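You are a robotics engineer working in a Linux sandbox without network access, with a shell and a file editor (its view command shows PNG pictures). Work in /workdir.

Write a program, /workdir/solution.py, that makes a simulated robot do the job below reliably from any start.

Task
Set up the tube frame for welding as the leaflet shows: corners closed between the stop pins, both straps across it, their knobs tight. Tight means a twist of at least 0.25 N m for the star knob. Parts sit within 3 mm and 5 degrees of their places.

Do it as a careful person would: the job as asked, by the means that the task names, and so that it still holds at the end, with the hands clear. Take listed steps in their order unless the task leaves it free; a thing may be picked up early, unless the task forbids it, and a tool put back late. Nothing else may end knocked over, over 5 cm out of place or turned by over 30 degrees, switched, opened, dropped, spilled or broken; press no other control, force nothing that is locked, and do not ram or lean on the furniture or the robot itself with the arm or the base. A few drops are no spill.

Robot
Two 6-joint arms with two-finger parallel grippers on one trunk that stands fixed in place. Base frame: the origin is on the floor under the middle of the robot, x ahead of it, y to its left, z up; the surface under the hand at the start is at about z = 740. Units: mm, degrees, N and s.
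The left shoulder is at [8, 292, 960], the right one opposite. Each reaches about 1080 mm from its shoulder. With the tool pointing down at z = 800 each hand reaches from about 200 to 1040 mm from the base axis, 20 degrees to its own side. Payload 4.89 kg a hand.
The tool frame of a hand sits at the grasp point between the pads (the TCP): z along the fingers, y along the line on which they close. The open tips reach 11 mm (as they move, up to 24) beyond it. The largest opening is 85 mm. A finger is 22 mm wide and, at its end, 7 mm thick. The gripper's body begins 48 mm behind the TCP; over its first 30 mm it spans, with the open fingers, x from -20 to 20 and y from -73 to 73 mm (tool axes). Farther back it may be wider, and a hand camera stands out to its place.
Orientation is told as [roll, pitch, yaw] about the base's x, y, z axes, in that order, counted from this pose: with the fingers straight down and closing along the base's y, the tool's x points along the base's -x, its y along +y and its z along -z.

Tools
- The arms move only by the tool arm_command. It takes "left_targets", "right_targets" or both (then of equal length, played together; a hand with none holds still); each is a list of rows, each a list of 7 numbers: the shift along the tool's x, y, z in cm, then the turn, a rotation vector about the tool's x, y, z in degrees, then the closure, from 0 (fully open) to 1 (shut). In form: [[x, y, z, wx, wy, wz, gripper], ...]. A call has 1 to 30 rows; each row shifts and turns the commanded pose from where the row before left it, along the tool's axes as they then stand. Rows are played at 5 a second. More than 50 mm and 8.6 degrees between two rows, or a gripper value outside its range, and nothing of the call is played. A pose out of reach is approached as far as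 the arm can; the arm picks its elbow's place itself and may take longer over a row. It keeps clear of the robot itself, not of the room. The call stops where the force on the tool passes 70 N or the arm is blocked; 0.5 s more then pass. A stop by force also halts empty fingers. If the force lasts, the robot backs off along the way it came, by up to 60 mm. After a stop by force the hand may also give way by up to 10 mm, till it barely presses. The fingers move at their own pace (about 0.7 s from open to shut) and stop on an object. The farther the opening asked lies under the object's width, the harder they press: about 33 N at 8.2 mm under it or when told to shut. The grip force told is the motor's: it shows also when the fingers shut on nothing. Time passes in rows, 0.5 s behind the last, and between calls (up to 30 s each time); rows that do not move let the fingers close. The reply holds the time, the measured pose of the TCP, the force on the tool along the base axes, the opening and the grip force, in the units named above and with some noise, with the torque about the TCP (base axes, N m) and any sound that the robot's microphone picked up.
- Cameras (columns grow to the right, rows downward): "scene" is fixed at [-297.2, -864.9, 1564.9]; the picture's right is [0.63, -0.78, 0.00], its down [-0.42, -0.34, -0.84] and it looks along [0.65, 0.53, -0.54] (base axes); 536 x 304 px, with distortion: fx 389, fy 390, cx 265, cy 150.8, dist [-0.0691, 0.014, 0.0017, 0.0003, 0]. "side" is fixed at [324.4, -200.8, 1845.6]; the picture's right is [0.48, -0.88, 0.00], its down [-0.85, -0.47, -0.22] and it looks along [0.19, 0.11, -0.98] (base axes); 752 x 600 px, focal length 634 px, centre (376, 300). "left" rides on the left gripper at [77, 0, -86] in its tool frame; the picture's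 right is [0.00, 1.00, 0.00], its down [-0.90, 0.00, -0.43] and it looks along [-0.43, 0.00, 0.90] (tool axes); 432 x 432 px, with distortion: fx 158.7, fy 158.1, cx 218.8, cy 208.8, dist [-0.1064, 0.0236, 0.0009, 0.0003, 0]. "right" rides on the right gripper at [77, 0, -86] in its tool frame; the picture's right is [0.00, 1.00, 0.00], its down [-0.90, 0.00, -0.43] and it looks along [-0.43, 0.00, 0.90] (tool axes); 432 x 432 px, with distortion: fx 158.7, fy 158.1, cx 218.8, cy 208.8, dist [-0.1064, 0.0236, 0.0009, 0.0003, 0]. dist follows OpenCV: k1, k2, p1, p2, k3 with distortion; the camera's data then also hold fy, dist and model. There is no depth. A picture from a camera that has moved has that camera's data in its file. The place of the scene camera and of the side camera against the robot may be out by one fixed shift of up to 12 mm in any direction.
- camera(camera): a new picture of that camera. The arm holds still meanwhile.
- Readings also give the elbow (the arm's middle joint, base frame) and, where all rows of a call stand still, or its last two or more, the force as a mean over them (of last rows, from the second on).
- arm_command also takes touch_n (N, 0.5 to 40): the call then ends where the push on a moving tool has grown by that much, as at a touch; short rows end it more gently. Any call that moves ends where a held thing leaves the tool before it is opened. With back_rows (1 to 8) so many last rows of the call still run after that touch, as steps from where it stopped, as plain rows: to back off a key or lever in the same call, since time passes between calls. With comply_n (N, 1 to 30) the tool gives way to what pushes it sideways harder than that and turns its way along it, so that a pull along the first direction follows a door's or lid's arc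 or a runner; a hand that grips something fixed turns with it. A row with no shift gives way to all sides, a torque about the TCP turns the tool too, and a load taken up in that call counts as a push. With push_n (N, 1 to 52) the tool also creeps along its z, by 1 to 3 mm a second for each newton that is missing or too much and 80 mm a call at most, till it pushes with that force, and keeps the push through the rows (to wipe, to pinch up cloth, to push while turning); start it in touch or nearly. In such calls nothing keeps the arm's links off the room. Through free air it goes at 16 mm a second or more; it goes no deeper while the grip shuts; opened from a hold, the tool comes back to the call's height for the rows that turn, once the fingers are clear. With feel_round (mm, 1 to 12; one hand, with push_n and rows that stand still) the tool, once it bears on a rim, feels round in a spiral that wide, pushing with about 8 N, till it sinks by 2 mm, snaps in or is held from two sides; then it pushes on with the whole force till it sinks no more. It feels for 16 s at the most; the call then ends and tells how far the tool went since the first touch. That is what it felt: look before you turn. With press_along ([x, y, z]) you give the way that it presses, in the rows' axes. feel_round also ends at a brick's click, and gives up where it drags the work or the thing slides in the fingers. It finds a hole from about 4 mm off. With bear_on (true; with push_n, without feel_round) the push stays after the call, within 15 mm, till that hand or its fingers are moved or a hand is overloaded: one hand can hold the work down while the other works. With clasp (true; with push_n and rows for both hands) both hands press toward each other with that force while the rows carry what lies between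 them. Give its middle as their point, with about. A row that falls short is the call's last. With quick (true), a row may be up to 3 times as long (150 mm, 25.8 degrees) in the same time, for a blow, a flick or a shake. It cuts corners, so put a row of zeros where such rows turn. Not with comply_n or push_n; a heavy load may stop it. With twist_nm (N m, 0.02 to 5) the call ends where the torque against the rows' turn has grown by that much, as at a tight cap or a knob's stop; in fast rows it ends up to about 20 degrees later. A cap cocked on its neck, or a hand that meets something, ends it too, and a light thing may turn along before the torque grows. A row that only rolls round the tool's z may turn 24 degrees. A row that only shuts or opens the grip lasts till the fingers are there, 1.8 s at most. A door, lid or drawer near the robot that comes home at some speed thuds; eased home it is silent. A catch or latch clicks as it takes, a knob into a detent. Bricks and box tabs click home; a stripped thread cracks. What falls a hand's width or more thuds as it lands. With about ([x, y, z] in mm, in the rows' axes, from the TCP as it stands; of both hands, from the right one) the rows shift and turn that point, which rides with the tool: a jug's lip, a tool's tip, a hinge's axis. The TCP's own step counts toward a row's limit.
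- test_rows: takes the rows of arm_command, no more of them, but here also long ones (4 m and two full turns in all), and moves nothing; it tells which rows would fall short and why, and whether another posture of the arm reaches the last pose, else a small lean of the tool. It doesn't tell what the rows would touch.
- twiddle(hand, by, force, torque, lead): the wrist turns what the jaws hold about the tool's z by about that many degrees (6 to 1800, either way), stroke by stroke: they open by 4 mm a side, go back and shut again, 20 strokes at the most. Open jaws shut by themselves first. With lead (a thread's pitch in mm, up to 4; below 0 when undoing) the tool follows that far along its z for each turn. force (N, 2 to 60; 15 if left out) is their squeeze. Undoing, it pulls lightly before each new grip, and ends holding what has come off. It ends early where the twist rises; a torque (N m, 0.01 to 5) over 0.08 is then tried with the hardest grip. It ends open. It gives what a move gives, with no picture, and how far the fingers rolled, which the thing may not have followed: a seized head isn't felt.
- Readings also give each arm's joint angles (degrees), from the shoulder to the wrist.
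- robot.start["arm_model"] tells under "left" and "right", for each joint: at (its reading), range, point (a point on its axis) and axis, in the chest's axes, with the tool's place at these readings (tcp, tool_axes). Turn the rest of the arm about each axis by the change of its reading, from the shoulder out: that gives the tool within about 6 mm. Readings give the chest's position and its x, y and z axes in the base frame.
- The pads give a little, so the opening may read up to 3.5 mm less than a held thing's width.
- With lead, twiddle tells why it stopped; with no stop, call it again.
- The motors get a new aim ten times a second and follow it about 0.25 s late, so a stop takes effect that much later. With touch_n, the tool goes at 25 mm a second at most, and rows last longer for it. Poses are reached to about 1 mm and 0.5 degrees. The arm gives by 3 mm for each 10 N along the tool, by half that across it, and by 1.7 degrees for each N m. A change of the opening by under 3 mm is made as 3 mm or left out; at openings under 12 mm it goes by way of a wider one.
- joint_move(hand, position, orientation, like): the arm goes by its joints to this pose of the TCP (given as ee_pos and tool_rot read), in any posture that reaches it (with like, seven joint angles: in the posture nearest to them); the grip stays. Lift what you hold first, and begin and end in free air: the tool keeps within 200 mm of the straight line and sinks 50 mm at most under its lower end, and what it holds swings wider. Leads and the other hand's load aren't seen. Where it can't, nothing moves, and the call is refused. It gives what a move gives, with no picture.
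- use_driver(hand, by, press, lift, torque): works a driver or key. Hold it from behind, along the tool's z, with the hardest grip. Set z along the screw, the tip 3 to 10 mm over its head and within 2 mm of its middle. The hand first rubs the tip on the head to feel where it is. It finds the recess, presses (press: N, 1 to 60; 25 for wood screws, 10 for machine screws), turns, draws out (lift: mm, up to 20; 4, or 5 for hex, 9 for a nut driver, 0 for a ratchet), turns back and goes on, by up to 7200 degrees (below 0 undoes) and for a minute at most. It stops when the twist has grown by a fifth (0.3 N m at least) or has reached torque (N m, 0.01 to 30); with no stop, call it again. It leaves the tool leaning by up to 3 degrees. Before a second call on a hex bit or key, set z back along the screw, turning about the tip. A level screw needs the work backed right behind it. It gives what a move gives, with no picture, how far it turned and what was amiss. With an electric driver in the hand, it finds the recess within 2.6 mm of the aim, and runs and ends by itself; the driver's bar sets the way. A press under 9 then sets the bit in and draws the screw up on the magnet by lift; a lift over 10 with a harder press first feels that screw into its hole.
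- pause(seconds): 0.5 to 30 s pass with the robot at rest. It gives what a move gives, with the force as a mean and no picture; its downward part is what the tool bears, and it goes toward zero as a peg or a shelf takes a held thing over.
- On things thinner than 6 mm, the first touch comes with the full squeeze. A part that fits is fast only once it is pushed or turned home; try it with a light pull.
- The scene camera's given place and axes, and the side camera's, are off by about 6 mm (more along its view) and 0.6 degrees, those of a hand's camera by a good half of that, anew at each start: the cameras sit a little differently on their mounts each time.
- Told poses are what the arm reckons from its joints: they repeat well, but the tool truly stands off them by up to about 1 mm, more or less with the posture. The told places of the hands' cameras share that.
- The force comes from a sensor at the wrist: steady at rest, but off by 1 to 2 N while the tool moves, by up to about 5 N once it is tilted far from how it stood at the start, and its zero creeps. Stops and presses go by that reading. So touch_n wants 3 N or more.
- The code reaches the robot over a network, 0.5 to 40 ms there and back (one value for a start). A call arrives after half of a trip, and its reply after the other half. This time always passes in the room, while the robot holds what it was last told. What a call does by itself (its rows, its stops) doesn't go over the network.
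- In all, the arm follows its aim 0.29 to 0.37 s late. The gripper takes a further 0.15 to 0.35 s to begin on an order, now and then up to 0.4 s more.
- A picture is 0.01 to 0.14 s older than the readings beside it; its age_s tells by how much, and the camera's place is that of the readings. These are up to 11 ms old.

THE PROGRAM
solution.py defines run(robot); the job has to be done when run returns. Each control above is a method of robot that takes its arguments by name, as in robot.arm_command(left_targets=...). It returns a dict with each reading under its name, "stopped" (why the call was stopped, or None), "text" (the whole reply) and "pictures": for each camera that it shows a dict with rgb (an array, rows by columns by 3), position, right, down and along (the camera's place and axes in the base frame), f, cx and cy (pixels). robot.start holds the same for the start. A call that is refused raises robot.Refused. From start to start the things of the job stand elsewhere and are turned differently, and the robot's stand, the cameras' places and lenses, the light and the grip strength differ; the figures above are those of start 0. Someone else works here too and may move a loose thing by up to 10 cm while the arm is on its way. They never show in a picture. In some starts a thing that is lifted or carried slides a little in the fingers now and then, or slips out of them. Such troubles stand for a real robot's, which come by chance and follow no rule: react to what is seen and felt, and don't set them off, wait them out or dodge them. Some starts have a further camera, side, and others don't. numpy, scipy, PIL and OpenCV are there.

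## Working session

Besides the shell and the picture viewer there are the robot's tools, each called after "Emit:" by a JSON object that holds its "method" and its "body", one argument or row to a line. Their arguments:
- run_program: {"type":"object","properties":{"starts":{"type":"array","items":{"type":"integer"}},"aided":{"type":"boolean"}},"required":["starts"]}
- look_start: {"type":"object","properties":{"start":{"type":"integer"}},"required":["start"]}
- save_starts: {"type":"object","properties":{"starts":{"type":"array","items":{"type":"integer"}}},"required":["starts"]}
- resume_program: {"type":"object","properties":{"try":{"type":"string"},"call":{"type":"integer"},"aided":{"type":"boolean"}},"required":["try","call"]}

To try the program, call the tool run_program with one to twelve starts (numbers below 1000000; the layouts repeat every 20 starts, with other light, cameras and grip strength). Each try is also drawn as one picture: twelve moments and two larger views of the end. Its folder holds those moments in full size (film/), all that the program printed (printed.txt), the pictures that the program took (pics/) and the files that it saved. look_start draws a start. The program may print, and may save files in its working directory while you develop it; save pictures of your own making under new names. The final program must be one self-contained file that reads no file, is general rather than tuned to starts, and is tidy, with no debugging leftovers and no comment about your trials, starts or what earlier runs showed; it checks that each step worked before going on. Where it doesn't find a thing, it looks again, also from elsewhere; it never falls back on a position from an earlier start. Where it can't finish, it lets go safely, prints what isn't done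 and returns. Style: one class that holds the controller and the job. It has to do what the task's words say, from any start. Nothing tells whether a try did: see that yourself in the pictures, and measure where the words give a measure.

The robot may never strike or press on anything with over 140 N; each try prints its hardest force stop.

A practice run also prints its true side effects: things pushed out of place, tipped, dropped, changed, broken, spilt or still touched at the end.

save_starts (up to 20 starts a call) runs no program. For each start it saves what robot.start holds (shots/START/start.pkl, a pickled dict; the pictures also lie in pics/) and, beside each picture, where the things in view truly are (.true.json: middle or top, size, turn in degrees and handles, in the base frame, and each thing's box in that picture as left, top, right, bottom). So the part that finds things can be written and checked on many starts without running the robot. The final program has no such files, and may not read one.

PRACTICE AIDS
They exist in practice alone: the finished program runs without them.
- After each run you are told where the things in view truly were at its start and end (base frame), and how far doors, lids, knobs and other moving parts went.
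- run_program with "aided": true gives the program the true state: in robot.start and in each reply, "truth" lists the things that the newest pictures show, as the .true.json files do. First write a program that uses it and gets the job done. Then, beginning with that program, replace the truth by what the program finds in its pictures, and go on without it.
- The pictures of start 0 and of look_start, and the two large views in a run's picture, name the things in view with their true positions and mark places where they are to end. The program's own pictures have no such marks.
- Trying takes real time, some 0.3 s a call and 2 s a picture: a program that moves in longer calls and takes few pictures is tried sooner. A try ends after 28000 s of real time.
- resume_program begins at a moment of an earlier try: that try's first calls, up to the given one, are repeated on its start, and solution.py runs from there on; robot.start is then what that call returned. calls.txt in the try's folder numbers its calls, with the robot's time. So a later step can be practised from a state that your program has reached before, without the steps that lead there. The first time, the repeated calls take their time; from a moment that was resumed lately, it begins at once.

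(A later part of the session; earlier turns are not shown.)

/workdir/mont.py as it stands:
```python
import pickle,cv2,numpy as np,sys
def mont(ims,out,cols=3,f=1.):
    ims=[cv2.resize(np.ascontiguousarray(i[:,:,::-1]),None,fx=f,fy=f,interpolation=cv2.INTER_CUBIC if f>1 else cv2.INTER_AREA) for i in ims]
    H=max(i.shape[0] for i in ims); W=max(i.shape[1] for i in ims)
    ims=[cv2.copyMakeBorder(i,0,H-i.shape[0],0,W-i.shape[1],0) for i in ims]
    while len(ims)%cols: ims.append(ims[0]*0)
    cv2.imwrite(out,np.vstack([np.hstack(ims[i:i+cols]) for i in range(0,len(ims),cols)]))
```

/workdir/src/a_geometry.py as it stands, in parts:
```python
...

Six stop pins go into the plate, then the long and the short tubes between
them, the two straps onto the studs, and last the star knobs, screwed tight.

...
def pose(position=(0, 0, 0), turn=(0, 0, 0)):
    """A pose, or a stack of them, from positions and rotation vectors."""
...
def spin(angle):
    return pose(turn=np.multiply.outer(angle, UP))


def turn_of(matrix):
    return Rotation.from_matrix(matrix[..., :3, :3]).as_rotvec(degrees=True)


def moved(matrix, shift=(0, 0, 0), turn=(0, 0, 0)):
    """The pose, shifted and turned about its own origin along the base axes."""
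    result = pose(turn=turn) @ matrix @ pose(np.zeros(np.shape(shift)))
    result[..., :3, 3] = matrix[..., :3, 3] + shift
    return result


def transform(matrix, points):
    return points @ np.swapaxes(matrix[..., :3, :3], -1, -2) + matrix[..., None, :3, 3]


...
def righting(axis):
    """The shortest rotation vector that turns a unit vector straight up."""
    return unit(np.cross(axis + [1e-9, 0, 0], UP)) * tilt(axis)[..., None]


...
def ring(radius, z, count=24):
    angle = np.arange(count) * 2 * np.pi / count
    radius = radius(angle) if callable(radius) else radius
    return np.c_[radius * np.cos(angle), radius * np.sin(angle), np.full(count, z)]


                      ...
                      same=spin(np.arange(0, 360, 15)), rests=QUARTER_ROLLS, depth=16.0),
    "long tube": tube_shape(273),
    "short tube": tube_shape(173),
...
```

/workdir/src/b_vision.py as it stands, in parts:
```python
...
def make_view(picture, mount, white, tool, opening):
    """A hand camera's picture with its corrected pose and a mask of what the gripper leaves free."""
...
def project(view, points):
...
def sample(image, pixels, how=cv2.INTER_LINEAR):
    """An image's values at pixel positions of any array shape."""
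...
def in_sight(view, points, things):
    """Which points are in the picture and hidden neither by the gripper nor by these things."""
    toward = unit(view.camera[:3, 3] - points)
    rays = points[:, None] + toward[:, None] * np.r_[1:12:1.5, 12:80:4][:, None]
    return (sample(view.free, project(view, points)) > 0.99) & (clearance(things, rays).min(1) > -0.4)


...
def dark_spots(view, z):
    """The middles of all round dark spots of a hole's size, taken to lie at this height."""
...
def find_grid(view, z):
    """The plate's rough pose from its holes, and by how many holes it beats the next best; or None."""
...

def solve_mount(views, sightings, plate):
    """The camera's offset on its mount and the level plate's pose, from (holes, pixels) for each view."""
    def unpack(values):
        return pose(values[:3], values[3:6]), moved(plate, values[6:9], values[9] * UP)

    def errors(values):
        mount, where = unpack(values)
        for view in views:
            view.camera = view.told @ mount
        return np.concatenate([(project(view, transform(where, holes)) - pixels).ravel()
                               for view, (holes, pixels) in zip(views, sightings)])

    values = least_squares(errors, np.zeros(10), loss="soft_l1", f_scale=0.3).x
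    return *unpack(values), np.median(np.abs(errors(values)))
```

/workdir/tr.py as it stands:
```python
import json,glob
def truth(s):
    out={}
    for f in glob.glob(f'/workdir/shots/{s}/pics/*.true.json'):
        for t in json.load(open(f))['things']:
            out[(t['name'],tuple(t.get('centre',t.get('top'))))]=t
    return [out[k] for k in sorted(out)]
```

View /workdir/start0/pics/000_side.png

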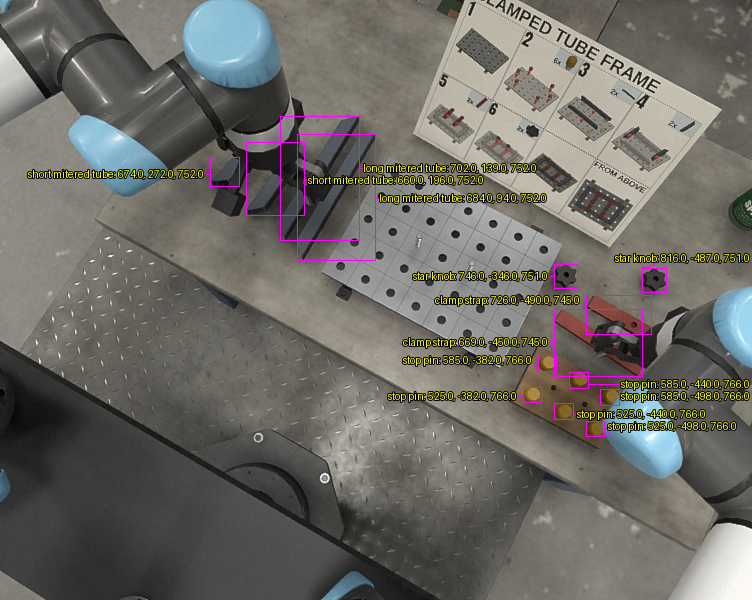

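```bash
cd /workdir && cat vis0.py; python - <<'E'
import pickle
for r in ('003_start5','004_start5','005_start5','007_start0'):
    L=pickle.load(open(f'runs/{r}/log.pkl','rb'))
    print(r)
    for i,p in enumerate(L):
        h=p['cam']
        if h in('left','right'): print(' ',i,h[0],p['tag'],[round(x) for x in p['read'][h+'_ee_pos']],[round(x) for x in p['read'][h+'_tool_rot']],round(p['read'][h+'_opening']),end=';')
    print()
E
```

```text
import numpy as np, cv2, pickle
from types import SimpleNamespace as NS
from scipy.spatial.transform import Rotation as Rot
from scipy.optimize import least_squares
from scipy import ndimage as ndi
np.set_printoptions(suppress=True,precision=2,linewidth=170)
def rz(d): return Rot.from_euler('z',d,degrees=True).as_matrix()
def view(pic,m=np.zeros(6)):
    A=Rot.from_matrix(np.array([pic['right'],pic['down'],pic['along']],float).T).as_matrix()
    return NS(pic=pic,rgb=pic['rgb'].astype(np.float32),R=A@Rot.from_rotvec(m[3:6],degrees=True).as_matrix(),p=np.array(pic['position'],float)+A@m[:3],
      f=np.array([pic['f'],pic.get('fy',pic['f'])]),c=np.array([pic['cx'],pic['cy']])-.5,d=np.array(pic.get('dist',np.zeros(5)),float))
def project(v,X):
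    c=(np.asarray(X,float)-v.p)@v.R; z=np.maximum(c[...,2],1e-3)
    x,y=c[...,0]/z,c[...,1]/z; r=np.minimum(x*x+y*y,9); k1,k2,p1,p2,k3=v.d
    g=1+r*(k1+r*(k2+r*k3))
    return np.stack([x*g+2*p1*x*y+p2*(r+2*x*x),y*g+p1*(r+2*y*y)+2*p2*x*y],-1)*v.f+v.c
def sample(img,uv,it=cv2.INTER_LINEAR):
    uv=np.clip(uv,-9,9999).astype(np.float32)
    return cv2.remap(img,uv[...,0],uv[...,1],it,borderMode=cv2.BORDER_REPLICATE)
def clear(v,uv):
    return (uv[...,0]>3)&(uv[...,0]<428)&(uv[...,1]>3)&((uv[...,1]<228)|((uv[...,1]<268)&((abs(abs(uv[...,0]-219)-68)>28))))
HOLES=np.array([(x,y,0) for x in range(-100,101,50) for y in range(-150,151,50) if not(x==0 and abs(y)==50)],float)
def holes(v,pose):
    a=np.arange(24)*np.pi/12; d=np.c_[np.cos(a),np.sin(a),0*a]; rs=np.arange(3,13.01,.25); g=v.rgb.mean(2); out=[]
    for i,h in enumerate(HOLES):
        c=pose[:3]+rz(pose[3])@h
        if not clear(v,project(v,c+12*d)).all(): continue
        for it in range(3):
            P=sample(g,project(v,c+d[:,None]*rs[None,:,None]),cv2.INTER_CUBIC)
            G=ndi.gaussian_filter1d(P,2.5,axis=1,order=1); k=G[:,1:-1].argmax(1)+1; j=np.arange(24)
            l,m,n=G[j,k-1],G[j,k],G[j,k+1]; r=rs[k]+.25*np.clip(.5*(l-n)/(l-2*m+n-1e-9),-1,1)
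            A=np.c_[d[:,:2],np.ones(24)]; s=np.linalg.lstsq(A,r,rcond=None)[0]; c=c+[s[0],s[1],0]
        e=np.std(A@s-r)
        if e<.5 and 7<s[2]<9.5: out.append((i,*project(v,c),s[2],e))
    return np.array(out)
def topview(v,z,centre,half,res):
    n=np.arange(-half,half+1e-6,res)
    G=np.stack(np.broadcast_arrays(centre[0]+n[:,None],centre[1]+n[None,:],float(z)),-1)
    uv=project(v,G); return sample(v.rgb,uv),clear(v,uv),G
def coarse(v,z=765):
    img,ok,G=topview(v,z,(620,v.p[1]),400,2.)
    g=np.log(img.mean(2)+8)
    inner=cv2.GaussianBlur(g,(0,0),1.6); soft=cv2.GaussianBlur(g,(0,0),1.)
    ring=np.min([np.roll(soft,(round(7.5*np.cos(a)),round(7.5*np.sin(a))),(0,1)) for a in np.arange(12)*np.pi/6],0)
    s=(ring-inner)*ndi.binary_erosion(ok,iterations=5)
    pts=G[(s>.25)&(s==ndi.maximum_filter(s,13))][:,:2]
    best=None
    for a in pts:
        d=pts-a
        for b in d[abs(np.hypot(*d.T)-50)<5]:
            ang=(np.degrees(np.arctan2(b[1],b[0]))+45)%90-45; M=np.vstack([50*rz(ang)[:2,:2].T,a])
            for reach in (1.5,3,8):
                ij=(pts-M[2])@np.linalg.inv(M[:2]); k=np.round(ij); m=(np.hypot(*(ij-k).T)<.14)&(np.hypot(*k.T)<reach)
                A=np.c_[k[m],np.ones(m.sum())]
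                if m.sum()<4 or np.linalg.matrix_rank(A)<3: break
                M=np.linalg.lstsq(A,pts[m],rcond=None)[0]
            else:
                if best is None or m.sum()>len(best[0]): best=(k[m],M)
    if best is None: return None
    k,M=best; S={tuple(q) for q in k.astype(int)}; c=[]
    for turn in (0,90):
        H=np.round(HOLES@rz(turn).T/50).astype(int)[:,:2]
        for i in range(-6,7):
            for j in range(-6,7): c.append((sum((a+i,b+j) in S for a,b in H),i,j,turn))
    c.sort(reverse=True); n,i,j,turn=c[0]
    sc=np.sqrt(abs(np.linalg.det(M[:2])))/50
    cen=v.p+(np.r_[np.array([i,j,1])@M,z]-v.p)/sc
    return np.r_[cen,np.degrees(np.arctan2(M[0,1]-M[1,0],M[0,0]+M[1,1]))+turn],n,n-c[1][0]
003_start5
  0 r leaf [761, -144, 960] [0, -38, 0] 85;  1 r leaf2 [872, -92, 962] [0, -38, 0] 85;  2 r leaf34 [878, -251, 962] [0, -38, 0] 85;  3 r leaf8 [818, -300, 845] [0, -38, 0] 85;  4 r leaf7 [812, -190, 845] [0, -38, 0] 85;  5 r leaf56 [804, -39, 846] [0, -38, 0] 85;  6 r plate [620, -157, 949] [0, 0, 0] 85;  7 r plate [620, -155, 871] [0, 0, 0] 85;  8 r stud [560, -205, 830] [0, 0, 0] 85;  9 r stud [619, -204, 860] [0, -40, 0] 85;  10 r pins [531, -440, 900] [0, 0, 0] 85;  11 r pins [529, -440, 820] [0, 0, 0] 85;  12 r straps [680, -400, 800] [0, 0, 0] 85;  13 r knob [765, -444, 790] [0, 0, 0] 85;  14 l tubes [620, 220, 930] [0, 0, 0] 85;  15 l tubes [561, 244, 810] [0, 0, 0] 85;  16 l tubes [439, 200, 810] [0, 0, 0] 85;
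004_start5
  0 r cal [620, -155, 930] [0, 0, 0] 85;  1 r cal [640, -155, 870] [0, 0, 0] 85;  2 r cal [599, -126, 881] [0, 0, 75] 85;  3 r cal [601, -185, 881] [0, 0, -75] 85;  4 r cal [580, -155, 879] [0, 22, 0] 85;  5 r cal [620, -155, 880] [20, 0, 0] 85;  6 r cal [620, -154, 881] [-20, 0, 0] 85;  7 r cal [659, -75, 860] [0, 0, 0] 85;  8 r cal [660, -236, 860] [0, 0, 0] 85;  9 r grip [600, -154, 870] [0, 0, 0] 68;  10 r grip [600, -154, 870] [0, 0, 0] 51;  11 r grip [600, -154, 870] [0, 0, 0] 42;  12 r grip [600, -154, 870] [0, 0, 0] 34;  13 r grip [600, -154, 870] [0, 0, 0] 25;  14 r grip [600, -154, 870] [0, 0, 0] 13;  15 r grip [600, -154, 870] [0, 0, 0] 0;  16 r grip [600, -154, 870] [0, 0, 0] 85;  17 l cal [620, -156, 930] [0, 0, 0] 85;  18 l cal [640, -154, 870] [0, 0, 0] 85;  19 l cal [600, -126, 880] [0, 0, 75] 85;  20 l cal [600, -185, 880] [0, 0, -75] 85;  21 l cal [580, -155, 880] [0, 22, 0] 85;  22 l cal [620, -155, 880] [20, 0, 0] 85;  23 l cal [620, -155, 881] [-20, 0, 0] 85;  24 l cal [661, -76, 860] [0, 0, 0] 85;  25 l cal [659, -234, 858] [0, 0, 0] 85;
005_start5
  0 r pin hover [474, -382, 830] [0, 0, 0] 42;  1 r pin grip [475, -382, 792] [0, 0, 0] 25;  2 r pin over [715, -41, 826] [0, 0, 0] 25;  3 r pin in [715, -40, 802] [0, 0, 0] 25;  4 r pin done [715, -40, 860] [0, 0, 0] 42;  5 r pin hover [476, -441, 829] [0, 0, 0] 42;  6 r pin grip [475, -440, 793] [0, 0, 0] 25;  7 r pin over [615, 10, 826] [0, 0, 0] 25;  8 r pin in [615, 10, 803] [0, 0, 0] 25;  9 r pin done [615, 10, 860] [0, 0, 0] 42;  10 r pin hover [476, -498, 831] [0, 0, 0] 42;  11 r pin grip [475, -498, 792] [0, 0, 0] 25;  12 r pin over [516, -41, 826] [0, 0, 0] 25;  13 r pin in [514, -40, 802] [0, 0, 0] 25;  14 r pin done [515, -40, 860] [0, 0, 0] 42;  15 r pin hover [534, -382, 829] [0,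 0, 0] 42;  16 r pin grip [535, -382, 793] [0, 0, 0] 25;  17 r pin over [715, -240, 826] [0, 0, 0] 25;  18 r pin in [715, -240, 803] [0, 0, 0] 25;  19 r pin done [715, -240, 859] [0, 0, 0] 42;  20 r pin hover [535, -440, 831] [0, 0, 0] 42;  21 r pin grip [535, -440, 792] [0, 0, 0] 25;  22 r pin over [514, -240, 826] [0, 0, 0] 25;  23 r pin in [515, -240, 802] [0, 0, 0] 25;  24 r pin done [515, -240, 859] [0, 0, 0] 42;  25 r pin hover [535, -499, 831] [0, 0, 0] 42;  26 r pin grip [535, -498, 792] [0, 0, 0] 25;  27 r pin over [615, -290, 825] [0, 0, 0] 25;  28 r pin in [615, -290, 802] [0, 0, 0] 25;  29 r pin done [615, -290, 860] [0, 0, 0] 42;  30 l tube hover [622, 101, 810] [0, 0, -1] 36;  31 l tube grip [622, 101, 767] [0, 0, -1] 25;  32 l tube over [689, -140, 836] [0, 0, 90] 25;  33 l tube in [689, -141, 799] [0, 0, 90] 25;  34 l tube done [689, -140, 878] [0, 0, 90] 37;  35 l tube hover [555, 162, 810] [0, 0, -4] 36;  36 l tube grip [554, 160, 768] [0, 0, -4] 25;  37 l tube over [541, -140, 835] [0, 0, -90] 25;  38 l tube in [541, -140, 800] [0, 0, -90] 25;  39 l tube done [540, -140, 880] [0, 0, -90] 37;  40 l tube hover [613, 373, 810] [0, 0, -145] 36;  41 l tube grip [612, 372, 768] [0, 0, -145] 0;  42 l tube over [585, -264, 836] [0, 0, 0] 0;  43 l tube in [584, -264, 798] [0, 0, 0] 0;  44 l tube done [586, -264, 880] [0, 0, 0] 36;  45 l tube hover [500, 248, 810] [0, 0, -5] 36;  46 l tube grip [501, 248, 768] [0, 0, -5] 25;  47 l tube over [586, -16, 835] [0, 0, 0] 25;  48 l tube in [586, -16, 800] [0, 0, 0] 25;  49 l tube done [585, -16, 880] [0, 0, 0] 36;  50 r strap hover [618, -382, 800] [0, 0, 88] 38;  51 r strap grip [618, -381, 765] [0, 0, 88] 26;  52 r strap over [615, -90, 848] [0, 0, 0] 0;  53 r strap in [615, -90, 843] [0, 0, 0] 0;  54 r strap done [615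, -90, 880] [0, 0, 0] 38;  55 r strap hover [673, -418, 800] [0, 0, 84] 38;  56 r strap grip [673, -418, 765] [0, 0, 84] 26;  57 r strap over [615, -190, 848] [0, 0, 0] 26;  58 r strap in [615, -190, 842] [0, 0, 0] 26;  59 r strap done [614, -190, 880] [0, 0, 0] 38;  60 r knob hover [756, -340, 811] [0, 0, -93] 50;  61 r knob grip [755, -340, 768] [0, 0, -93] 36;  62 r knob over [615, -90, 853] [0, 0, 0] 36;  63 r knob in [615, -90, 844] [0, 0, 0] 36;  64 r knob turned [614, -90, 840] [0, -1, -130] 54;  65 r knob turned [615, -89, 838] [0, 0, -129] 55;  66 r knob turned [615, -90, 837] [0, 1, 55] 55;  67 r knob done [615, -90, 890] [0, 0, 0] 55;  68 r knob hover [735, -443, 810] [0, 0, -2] 50;  69 r knob grip [735, -443, 768] [0, 0, -2] 37;  70 r knob over [615, -190, 855] [0, 0, 0] 37;  71 r knob in [615, -190, 854] [0, 0, 0] 37;  72 r knob turned [615, -190, 854] [1, 1, -140] 55;  73 r knob turned [614, -191, 855] [1, 1, -140] 55;  74 r knob turned [615, -191, 855] [1, 1, -140] 55;  75 r knob done [615, -190, 890] [0, 0, 0] 55;
007_start0
  0 l cal [684, -141, 912] [0, 0, 0] 85;  1 l cal [666, -110, 882] [0, 0, 75] 85;  2 l cal [664, -170, 882] [0, 0, -75] 85;  3 l cal [645, -140, 882] [0, 28, 0] 85;  4 l cal [656, -139, 882] [9, 19, 1] 85;  5 l cal [685, -140, 882] [-28, 0, 0] 85;  6 r cal [685, -140, 912] [0, 0, 0] 85;  7 r cal [665, -110, 882] [0, 0, 75] 85;  8 r cal [666, -171, 882] [0, 0, -75] 85;  9 r cal [645, -139, 882] [0, 28, 0] 85;  10 r cal [685, -140, 882] [28, 0, 0] 85;  11 r cal [685, -139, 882] [-28, 0, 0] 85;  12 l gripper [560, 30, 989] [0, -50, -90] 85;  13 l gripper [560, 30, 989] [0, -50, -90] 85;  14 l gripper [560, 30, 989] [0, -50, -90] 85;  15 r pin lying [840, -32, 830] [0, -25, 0] 60;  16 r pin lying [664, -250, 830] [0, -25, 0] 60;  17 r knob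 lying [586, -199, 808] [0, -25, 0] 70;  18 r knob lying [521, -130, 787] [-1, -25, 90] 74;  19 r knob lying [515, -196, 858] [14, -16, -168] 71;  20 r knob lying [520, -194, 857] [15, -16, -167] 70;  21 r knob lying [816, -416, 780] [0, -25, 90] 70;  22 r knob lying [816, -557, 782] [0, -25, -90] 70;
```

```bash
cd /workdir && python - <<'E'
s=open('src/b_vision.py').read()
i=s.index('def solve_mount')
s=s[:i]+'''def sight_holes(view, plate):
    """The holes whose round rims show in a picture: their places on the plate, and where they are seen."""
    middles = dark_spots(view, plate[2, 3])
    rays, radii = ring(1, 0), np.arange(3, 13.01, 0.25)
    design = np.c_[rays[:, :2], np.ones(len(rays))]
    if not len(middles):
        return middles, middles
    for _ in range(3):
        pixels = project(view, middles[:, None, None] + rays[:, None] * radii[:, None])
        slope = ndimage.gaussian_filter1d(sample(view.light, pixels, cv2.INTER_CUBIC).mean(-1), 2.5, order=1)
        weights = np.maximum(slope - 0.7 * slope.max(-1, keepdims=True), 0) + 1e-12
        rim = weights @ radii / weights.sum(-1)
        circle = rim @ np.linalg.pinv(design).T
        middles[:, :2] += circle[:, :2]
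    gaps = norm(middles[:, None] - transform(plate, HOLES), axis=-1)
    good = ((np.std(circle @ design.T - rim, axis=1) < 0.5) & (np.abs(circle[:, 2] - 8.2) < 1.2)
            & (sample(view.free, pixels).min((1, 2)) > 0.99) & (gaps.min(1) < 20))
    return HOLES[gaps.argmin(1)[good]], middles[good]


def solve_mount(views, plate):
    """The camera's offset on its mount, the level plate's pose, and the holes' median error in pixels."""
    def unpack(values):
        return pose(values[:3], values[3:6]), moved(plate, values[6:9], values[9] * UP)

    def errors(values):
        mount, where = unpack(values)
        for view in views:
            view.camera = view.told @ mount
        return np.concatenate([(project(view, transform(where, holes)) - pixels).ravel()
                               for view, holes, pixels in sightings])

    values = np.zeros(10)
    for _ in range(3):
        seen = [(view, *sight_holes(view, unpack(values)[1])) for view in views]
        sightings = [(view, holes, project(view, middles)) for view, holes, middles in seen if len(holes) > 3]
        if len(sightings) < 4:
            return np.eye(4), plate, np.inf
        values = least_squares(errors, values, loss="soft_l1", f_scale=0.3).x
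    return *unpack(values), np.median(np.abs(errors(values)))
'''
open('src/b_vision.py','w').write(s)
E
cat > dev.py <<'E'
import pickle, time, glob, json, sys, os
for _f in sorted(glob.glob('/workdir/src/[a-c]_*.py')): exec(compile(open(_f).read(),_f,'exec'))
from mont import mont
from tr import truth
np.set_printoptions(suppress=True,precision=2,linewidth=190)
def tool_of(read,h): return pose(read[h+'_ee_pos'],Rotation.from_euler('xyz',read[h+'_tool_rot'],degrees=True).as_rotvec(degrees=True))@DOWN
def mk(p,mount=np.eye(4),white=np.zeros(3)):
    h=p['cam']; v=make_view(p,mount,white,tool_of(p['read'],h),p['read'][h+'_opening']); v.rgb=p['rgb']; v.pic=p; return v
def load(r): return pickle.load(open(glob.glob(f'/workdir/runs/{r}*/log.pkl')[0],'rb'))
def draw(v,things,centre=None,half=60,f=4,base=None,col=(0,255,0),g=1):
    im=v.rgb if base is None else np.repeat((base*255).astype(np.uint8)[...,None],3,2)
    im=(255*(im/255)**g).astype(np.uint8)
    c=np.array([216,216]) if centre is None else np.round(project(v,np.array(centre,float))).astype(int)
    c=np.clip(c,half,432-half); o=c-half
    im=cv2.resize(np.ascontiguousarray(im[o[1]:o[1]+2*half,o[0]:o[0]+2*half]),None,fx=f,fy=f,interpolation=cv2.INTER_CUBIC)
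    for t in things:
        m=t.shape; sight=transform(inv(t.pose),v.camera[None,:3,3])-m.points
        facing=dot(sight[:,None],m.normals)>0; bend=dot(m.normals[:,0],m.normals[:,1])
        k=(facing[:,0]!=facing[:,1])|(facing.all(1)&((bend<.65)|(bend>.9999)))
        P=transform(t.pose,m.points[k]); P=P[in_sight(v,P,[t])]
        for u in ((project(v,P)-o+.5)*f-.5): cv2.circle(im,tuple(np.round(u).astype(int).tolist()),1 if f>2 else 0,getattr(t,'col',col),-1)
    return im
NAMES={'stop pin':'stop pin','long mitered tube':'long tube','short mitered tube':'short tube','clamp strap':'strap','star knob':'star knob','leaflet':'leaflet'}
def yaw(m): return np.degrees(np.arctan2(m[1,0],m[0,0]))
E
cat > t4.py <<'E'
from dev import *
out={}
for r,c in (('004',(615,-140,772)),('007',(665,-140,772))):
    L=load(r)
    for h in ('left','right'):
        V=[mk(p) for p in L if p['cam']==h and p['tag']=='cal']
        t=time.time(); g=find_grid(V[0],772); t1=time.time()
        m,pl,e=solve_mount(V,g[0])
        white=np.median([sample(v.log,project(v,transform(pl,HOLES+(14,14,0)))) for v in V],(0,1)); white-=white[1]
        print(r,h,g[0][:3,3],g[1],m[:3,3],turn_of(m),pl[:3,3],yaw(pl).round(2),e.round(3),white,round(t1-t,2),round(time.time()-t1,2),[len(sight_holes(v,pl)[0]) for v in V])
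        out[r,h]=(m,white,pl)
pickle.dump(out,open('cal.pkl','wb'))
E
python t4.py
```

```text
004 left [ 613.44 -143.69  770.88] 6 [ 1.16  1.06 -1.9 ] [-0.09  0.3   0.26] [ 614.64 -140.35  771.34] -0.01 0.065 [-0.03  0.    0.03] 0.11 1.43 [31, 31, 28, 27, 20, 27, 26, 29, 27]
004 right [ 621.78 -141.67  765.31] 6 [  0.3   -2.66 -10.56] [0.19 0.03 0.5 ] [ 614.52 -140.3   772.54] 0.1 0.085 [0.   0.   0.01] 0.08 1.57 [31, 30, 29, 27, 19, 27, 26, 28, 28]
007 left [ 662.42 -140.4   779.03] 7 [ 1.36 -0.06  5.58] [ 0.1  -0.12 -0.43] [ 665.09 -140.24  772.15] -0.0 0.066 [-0.02  0.    0.  ] 0.07 0.94 [30, 26, 26, 17, 20, 25]
007 right [ 669.02 -143.21  769.57] 7 [ 3.02  0.6  -5.64] [0.5  0.04 0.13] [ 665.49 -139.81  772.03] -0.02 0.069 [ 0.02  0.   -0.02] 0.08 1.09 [30, 27, 26, 17, 25, 26]
```

```bash
cd /workdir && python - <<'E'
import pickle,numpy as np
from mont import mont
r=pickle.load(open('shots/0/start.pkl','rb'))
print(r.keys()); 
for h in ('left','right'): print(r['arm_model'][h])
ims=[]
for s in (1,2,3,7,11,14):
    r=pickle.load(open(f'shots/{s}/start.pkl','rb')); ims.append(r['pictures']['scene']['rgb']); print(r['chest position'],r['left_ee_pos'],r['right_ee_pos'],r['left_tool_rot'])
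mont(ims,'v/a.png',3)
E
head -c 1500 runs/007_start0/calls.txt; grep -n "feel\|felt" runs/007_start0/printed.txt | head
```

```text
dict_keys(['stopped', 'text', 'time_s', 'left_ee_pos', 'left_tool_rot', 'left_contact_force', 'left_wrist_torque', 'left_opening', 'left_finger_force', 'left_joint angles', 'left_elbow', 'right_ee_pos', 'right_tool_rot', 'right_contact_force', 'right_wrist_torque', 'right_opening', 'right_finger_force', 'right_joint angles', 'right_elbow', 'chest position', 'chest axes', 'pictures', 'arm_model'])
{'at': [22.17, 13.55, 0.0, 81.9, 95.43, 89.97, 22.15], 'range': [[-170.0, 170.0], [-95.0, 112.0], [0.0, 0.0], [2.0, 164.0], [-66.0, 273.0], [-170.0, 170.0], [-175.0, 175.0]], 'point': [[60.0, 420.0, 0.0], [7.9, 292.2, 0.0], [7.9, 292.2, 0.0], [149.6, 375.9, 413.2], [511.0, 228.7, 375.9], [463.0, 111.1, 375.9], [555.6, 73.3, 275.8]], 'axis': [[0.0, 0.0, -1.0], [0.3774, 0.9261, 0.0], [0.0, 0.0, 0.0], [0.3774, 0.9261, 0.0], [-0.3774, -0.9261, 0.0], [0.9261, -0.3774, -0.0005], [0.0007, 0.0004, 1.0]], 'slides': [False, False, False, False, False, False, False], 'tcp': [555.5, 73.2, 133.8], 'tool_axes': [[-1.0, 0.0004, 0.0007], [0.0004, 1.0, -0.0004], [-0.0007, -0.0004, -1.0]]}
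{'at': [-17.42, 4.39, 0.0, 104.9, 109.33, 89.99, -17.43], 'range': [[-170.0, 170.0], [-95.0, 112.0], [0.0, 0.0], [2.0, 164.0], [-66.0, 273.0], [-170.0, 170.0], [-175.0, 175.0]], 'point': [[60.0, -420.0, 0.0], [101.3, -288.3, 0.0], [101.3, -288.3, 0.0], [93.2, -423.1, 423.7], [446.2, -533.8, 294.2], [484.2, -412.6, 294.2], [579.7, -442.6, 194.3]], 'axis': [[0.0, 0.0, 1.0], [0.2993, 0.9541, 0.0], [0.0, 0.0, 0.0], [0.2993, 0.9541, 0.0], [-0.2993, -0.9541, 0.0], [-0.9541, 0.2993, -0.0007], [0.0007, 0.0, -1.0]], 'slides': [False, False, False, False, False, False, False], 'tcp': [579.8, -442.6, 52.3], 'tool_axes': [[-1.0, -0.0002, -0.0007], [-0.0002, 1.0, 0.0], [0.0007, 0.0, -1.0]]}
[-0.0, -0.1, 959.9] [540.2, 150.6, 1064.6] [545.6, -253.4, 1012.5] [0.0, 0.0, 0.0]
[-0.1, -0.2, 960.0] [649.7, 317.2, 1106.1] [521.8, -203.7, 1091.3] [0.0, 0.0, 0.0]
[0.1, -0.1, 960.1] [570.5, 174.9, 1055.4] [547.5, -266.1, 1021.4] [0.1, 0.1, 0.1]
[0.1, -0.0, 960.0] [630.9, 173.4, 1039.8] [513.1, -312.4, 1116.4] [0.0, 0.0, 0.0]
[0.0, 0.0, 959.9] [548.1, 116.2, 1013.8] [607.0, -452.7, 1066.2] [0.0, 0.0, 0.0]
[-0.1, 0.0, 960.0] [610.5, 389.3, 1067.5] [608.5, -166.2, 1114.1] [0.0, 0.0, 0.0]
1 1.1 s arm_command
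2 3.3 s arm_command
3 3.3 s camera
4 6.2 s arm_command
5 6.2 s camera
6 10.8 s arm_command
7 10.8 s camera
8 13.7 s arm_command
9 13.7 s camera
10 14.7 s arm_command
11 14.8 s camera
12 16.9 s arm_command
13 16.9 s camera
14 20.3 s arm_command
15 22.9 s arm_command
16 22.9 s camera
17 25.8 s arm_command
18 25.8 s camera
19 30.5 s arm_command
20 30.5 s camera
21 33.3 s arm_command
22 33.3 s camera
23 35.2 s arm_command
24 35.2 s camera
25 37.4 s arm_command
26 37.4 s camera
27 40.5 s arm_command
28 43.7 s arm_command
29 44.6 s arm_command
30 44.6 s camera
31 46.0 s arm_command
32 46.0 s camera
33 49.1 s arm_command
34 49.1 s camera
35 52.4 s arm_command
36 52.4 s test_rows
37 52.5 s test_rows
38 52.5 s test_rows
39 54.7 s arm_command
40 58.0 s arm_command
41 59.3 s arm_command
42 61.3 s arm_command
43 64.8 s arm_command
44 66.5 s arm_command
45 67.4 s arm_command
46 68.2 s arm_command
47 69.0 s arm_command
48 69.9 s arm_command
49 70.7 s arm_command
50 71.6 s arm_command
51 72.4 s arm_command
52 73.2 s arm_command
53 74.1 s arm_command
54 74.9 s arm_command
55 75.8 s arm_command
56 76.6 s arm_command
57 77.4 s arm_command
58 78.3 s arm_command
59 79.1 s arm_command
60 79.1 s camera
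61 80.0 s arm_command
62 80.8 s arm_command
63 81.7 s arm_command
64 82.5 s arm_command
65 83.3 s arm_command
66 84.2 s arm_command
67 85.0 s arm_command
68 85.8 s arm_command
69 86.7 s arm_command
70 87.5 s arm_command
71 90.6 s arm_command
72 107.8 s arm_command
73 107.8 s came
```

View /workdir/v/a.png

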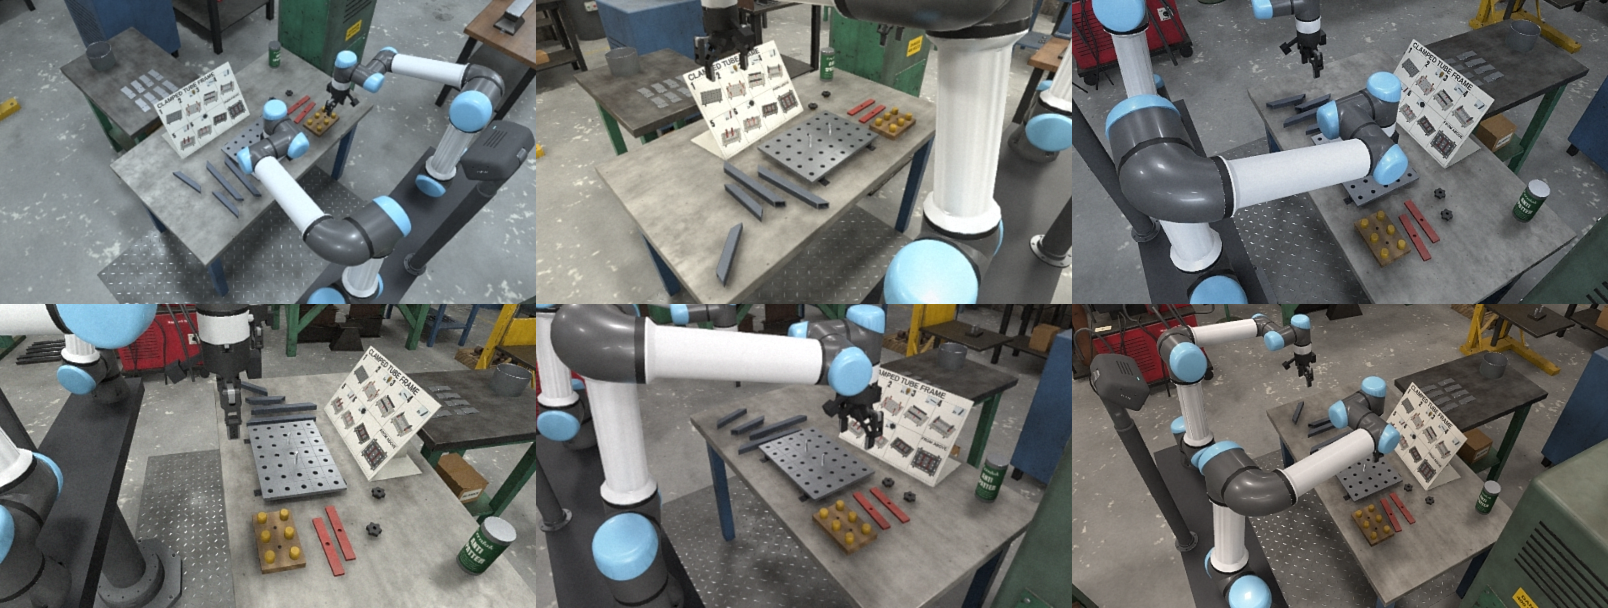

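```bash
cd /workdir && cat > src/d_job.py <<'E'


# ------------------------------------------------------------------ the job

class Setback(Exception):
    """A step did not work out as planned."""


class FrameSetter:
    def __init__(self, robot):
        self.robot = robot
        self.reading = robot.start
        self.base = {hand: np.add(robot.start["chest position"], robot.start["arm_model"][hand]["point"][0])
                     for hand in SIDE}
        self.opening = dict.fromkeys(SIDE, FULL_OPENING)
        self.mount = dict.fromkeys(SIDE, np.eye(4))
        self.white = dict.fromkeys(SIDE, np.zeros(3))
        self.hand = "right"
        self.plate = None
        self.things = []

    # Moving the hand at work

    def read(self, name):
        return np.array(self.reading[f"{self.hand}_{name}"], float)

    def tool(self):
        turn = Rotation.from_euler("xyz", self.read("tool_rot"), degrees=True).as_rotvec(degrees=True)
        return pose(self.read("ee_pos"), turn) @ DOWN

    def posture(self, hand, tools):
        """The lean of tool poses, their yaw (counted within the wrist's range), its twist, and the arm's stretch."""
        lean = -righting(-tools[..., :3, 2])
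        upright = pose(turn=-lean) @ tools @ DOWN
        arm = tools[..., :3, 3] - WRIST_BACK * tools[..., :3, 2] - self.base[hand]
        bearing = np.degrees(np.arctan2(arm[..., 1], arm[..., 0]))
        twist = (np.degrees(np.arctan2(upright[..., 1, 0], upright[..., 0, 0])) - bearing + 180) % 360 - 180
        return lean, bearing + twist, twist, norm(arm, axis=-1)

    def way(self, hand, start, end, step=45, turn=7.5):
        """The poses after start up to end, on a straight line, the wrist keeping off its stop."""
        a, b = (np.r_[tool[:3, 3], np.r_[self.posture(hand, tool)[:2]]] for tool in (start, end))
        gap = b - a
        count = int(max(norm(gap[:3]) / step, (norm(gap[3:6]) + abs(gap[6])) / turn)) + 1
        between = np.linspace(a, b, count + 1)[1:]
        return pose(between[:, :3], between[:, 3:6]) @ spin(between[:, 6]) @ DOWN

    def rows(self, tools):
        steps = inv(tools[:-1]) @ tools[1:]
        closure = np.full(len(steps), 1 - self.opening[self.hand] / FULL_OPENING)
        return np.c_[steps[:, :3, 3] / 10, turn_of(steps), closure].tolist()

    def follow(self, tools, **options):
        """Play a row to each of these poses; gives why the arm stopped, or None."""
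        rows = self.rows(np.array([self.tool(), *tools]))
        for first in range(0, len(rows), 30):
            self.reading = self.robot.arm_command(**{f"{self.hand}_targets": rows[first:first + 30]}, **options)
            if self.reading["stopped"]:
                return self.reading["stopped"]
        return None

    def go(self, end, step=45, **options):
        return self.follow(self.way(self.hand, self.tool(), end, step), **options)

    def look(self):
        picture = self.robot.camera(camera=self.hand)["pictures"][self.hand]
        return make_view(picture, self.mount[self.hand], self.white[self.hand], self.tool(), self.read("opening"))

    def look_from(self, tool):
        self.follow([*self.way(self.hand, self.tool(), tool), tool])
        return self.look()

    def park(self):
        self.go(pose((500, 560 * SIDE[self.hand], 1030)) @ DOWN)

    def find_plate(self):
        """Look along the table for the grid of holes, then from right above it."""
        for y in (0, 250, -250):
            where = np.array([660, y, 770.0])
            for _ in range(3):
                found = find_grid(self.look_from(pose(where + (20, 0, 200)) @ DOWN), where[2])
                if found is None:
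                    break
                plate, lead = found
                if lead >= 3:
                    return plate
                where = plate[:3, 3]
        raise Setback("the plate was not found")

    def calibrate(self, plate):
        """Find how this hand's camera sits, and its white, from views of the plate; gives the plate's pose."""
        stances = [((20, 0, 140), (0, 0, 0)), ((0, 30, 110), (0, 0, 75)), ((0, -30, 110), (0, 0, -75)),
                   ((-20, 0, 110), (0, 20, 0)), ((10, 0, 110), (22, -10, 0)), ((10, 0, 110), (-22, -10, 0))]
        for lift in (0, 25, 50):
            views = [self.look_from(pose(plate[:3, 3] + shift + lift * UP, turn) @ DOWN) for shift, turn in stances]
            mount, where, error = solve_mount(views, plate)
            print(self.hand, mount[:3, 3], turn_of(mount), where[:3, 3], turn_of(where), error)
            if error < 0.25:
                steel = transform(where, HOLES + (14, 14, 0))
                white = np.median([sample(view.log, project(view, steel)) for view in views], (0, 1))
                self.mount[self.hand], self.white[self.hand] = mount, white - white[1]
                return where
        raise Setback("the hand camera could not be calibrated")

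    def run(self):
        self.park()
        self.hand = "left"
        plate = self.find_plate()
        for self.hand in SIDE:
            plate = self.calibrate(plate)
            side = SIDE[self.hand]
            for shift, turn in [((60, 100 * side, 190), (0, -30, 0)), ((170, 270 * side, 170), (0, 0, 0)),
                                ((-10, 260 * side, 170), (0, 0, 0)), ((80, 430 * side, 170), (0, 0, 0))]:
                self.look_from(pose(plate[:3, 3] + shift, turn) @ DOWN)
            self.park()
        self.plate = plate


def run(robot):
    FrameSetter(robot).run()
E
cat > src/z_dev.py <<'E'


import pickle, traceback
np.set_printoptions(suppress=True, precision=2, linewidth=190)
class Proxy:
    def __init__(s, r):
        s.r = r; s.start = r.start; s.Refused = r.Refused; s.last = r.start; s.log = []; s.n = 0; s.job = None
    def camera(s, camera):
        o = s.r.camera(camera=camera); s.n += 1
        p = dict(o['pictures'][camera]); p.update(cam=camera, call=s.n, truth=o.get('truth'), read={k: v for k, v in s.last.items() if k not in ('pictures', 'truth', 'text', 'arm_model')})
        s.log.append(p); return o
    def test_rows(s, **k):
        s.n += 1; return s.r.test_rows(**k)
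    def __getattr__(s, name):
        def f(**k):
            s.n += 1; s.last = getattr(s.r, name)(**k)
            if s.last['stopped']: print('   stop', s.n, s.last['stopped'])
            return s.last
        return f
def run(robot):
    p = Proxy(robot); job = FrameSetter(p)
    try: job.run()
    except Exception: traceback.print_exc()
    pickle.dump(p.log, open('log.pkl', 'wb'))
    pickle.dump((job.mount, job.white, job.plate), open('cal.pkl', 'wb'))
E
cat > mk.sh <<'E'
#!/bin/sh
cd /workdir; if [ "$1" = final ]; then cat src/[a-y]_*.py > solution.py; else cat src/[a-z]_*.py > solution.py; fi; python -m py_compile solution.py && wc -l solution.py
E
chmod +x mk.sh; ./mk.sh
```

```text
662 solution.py
```

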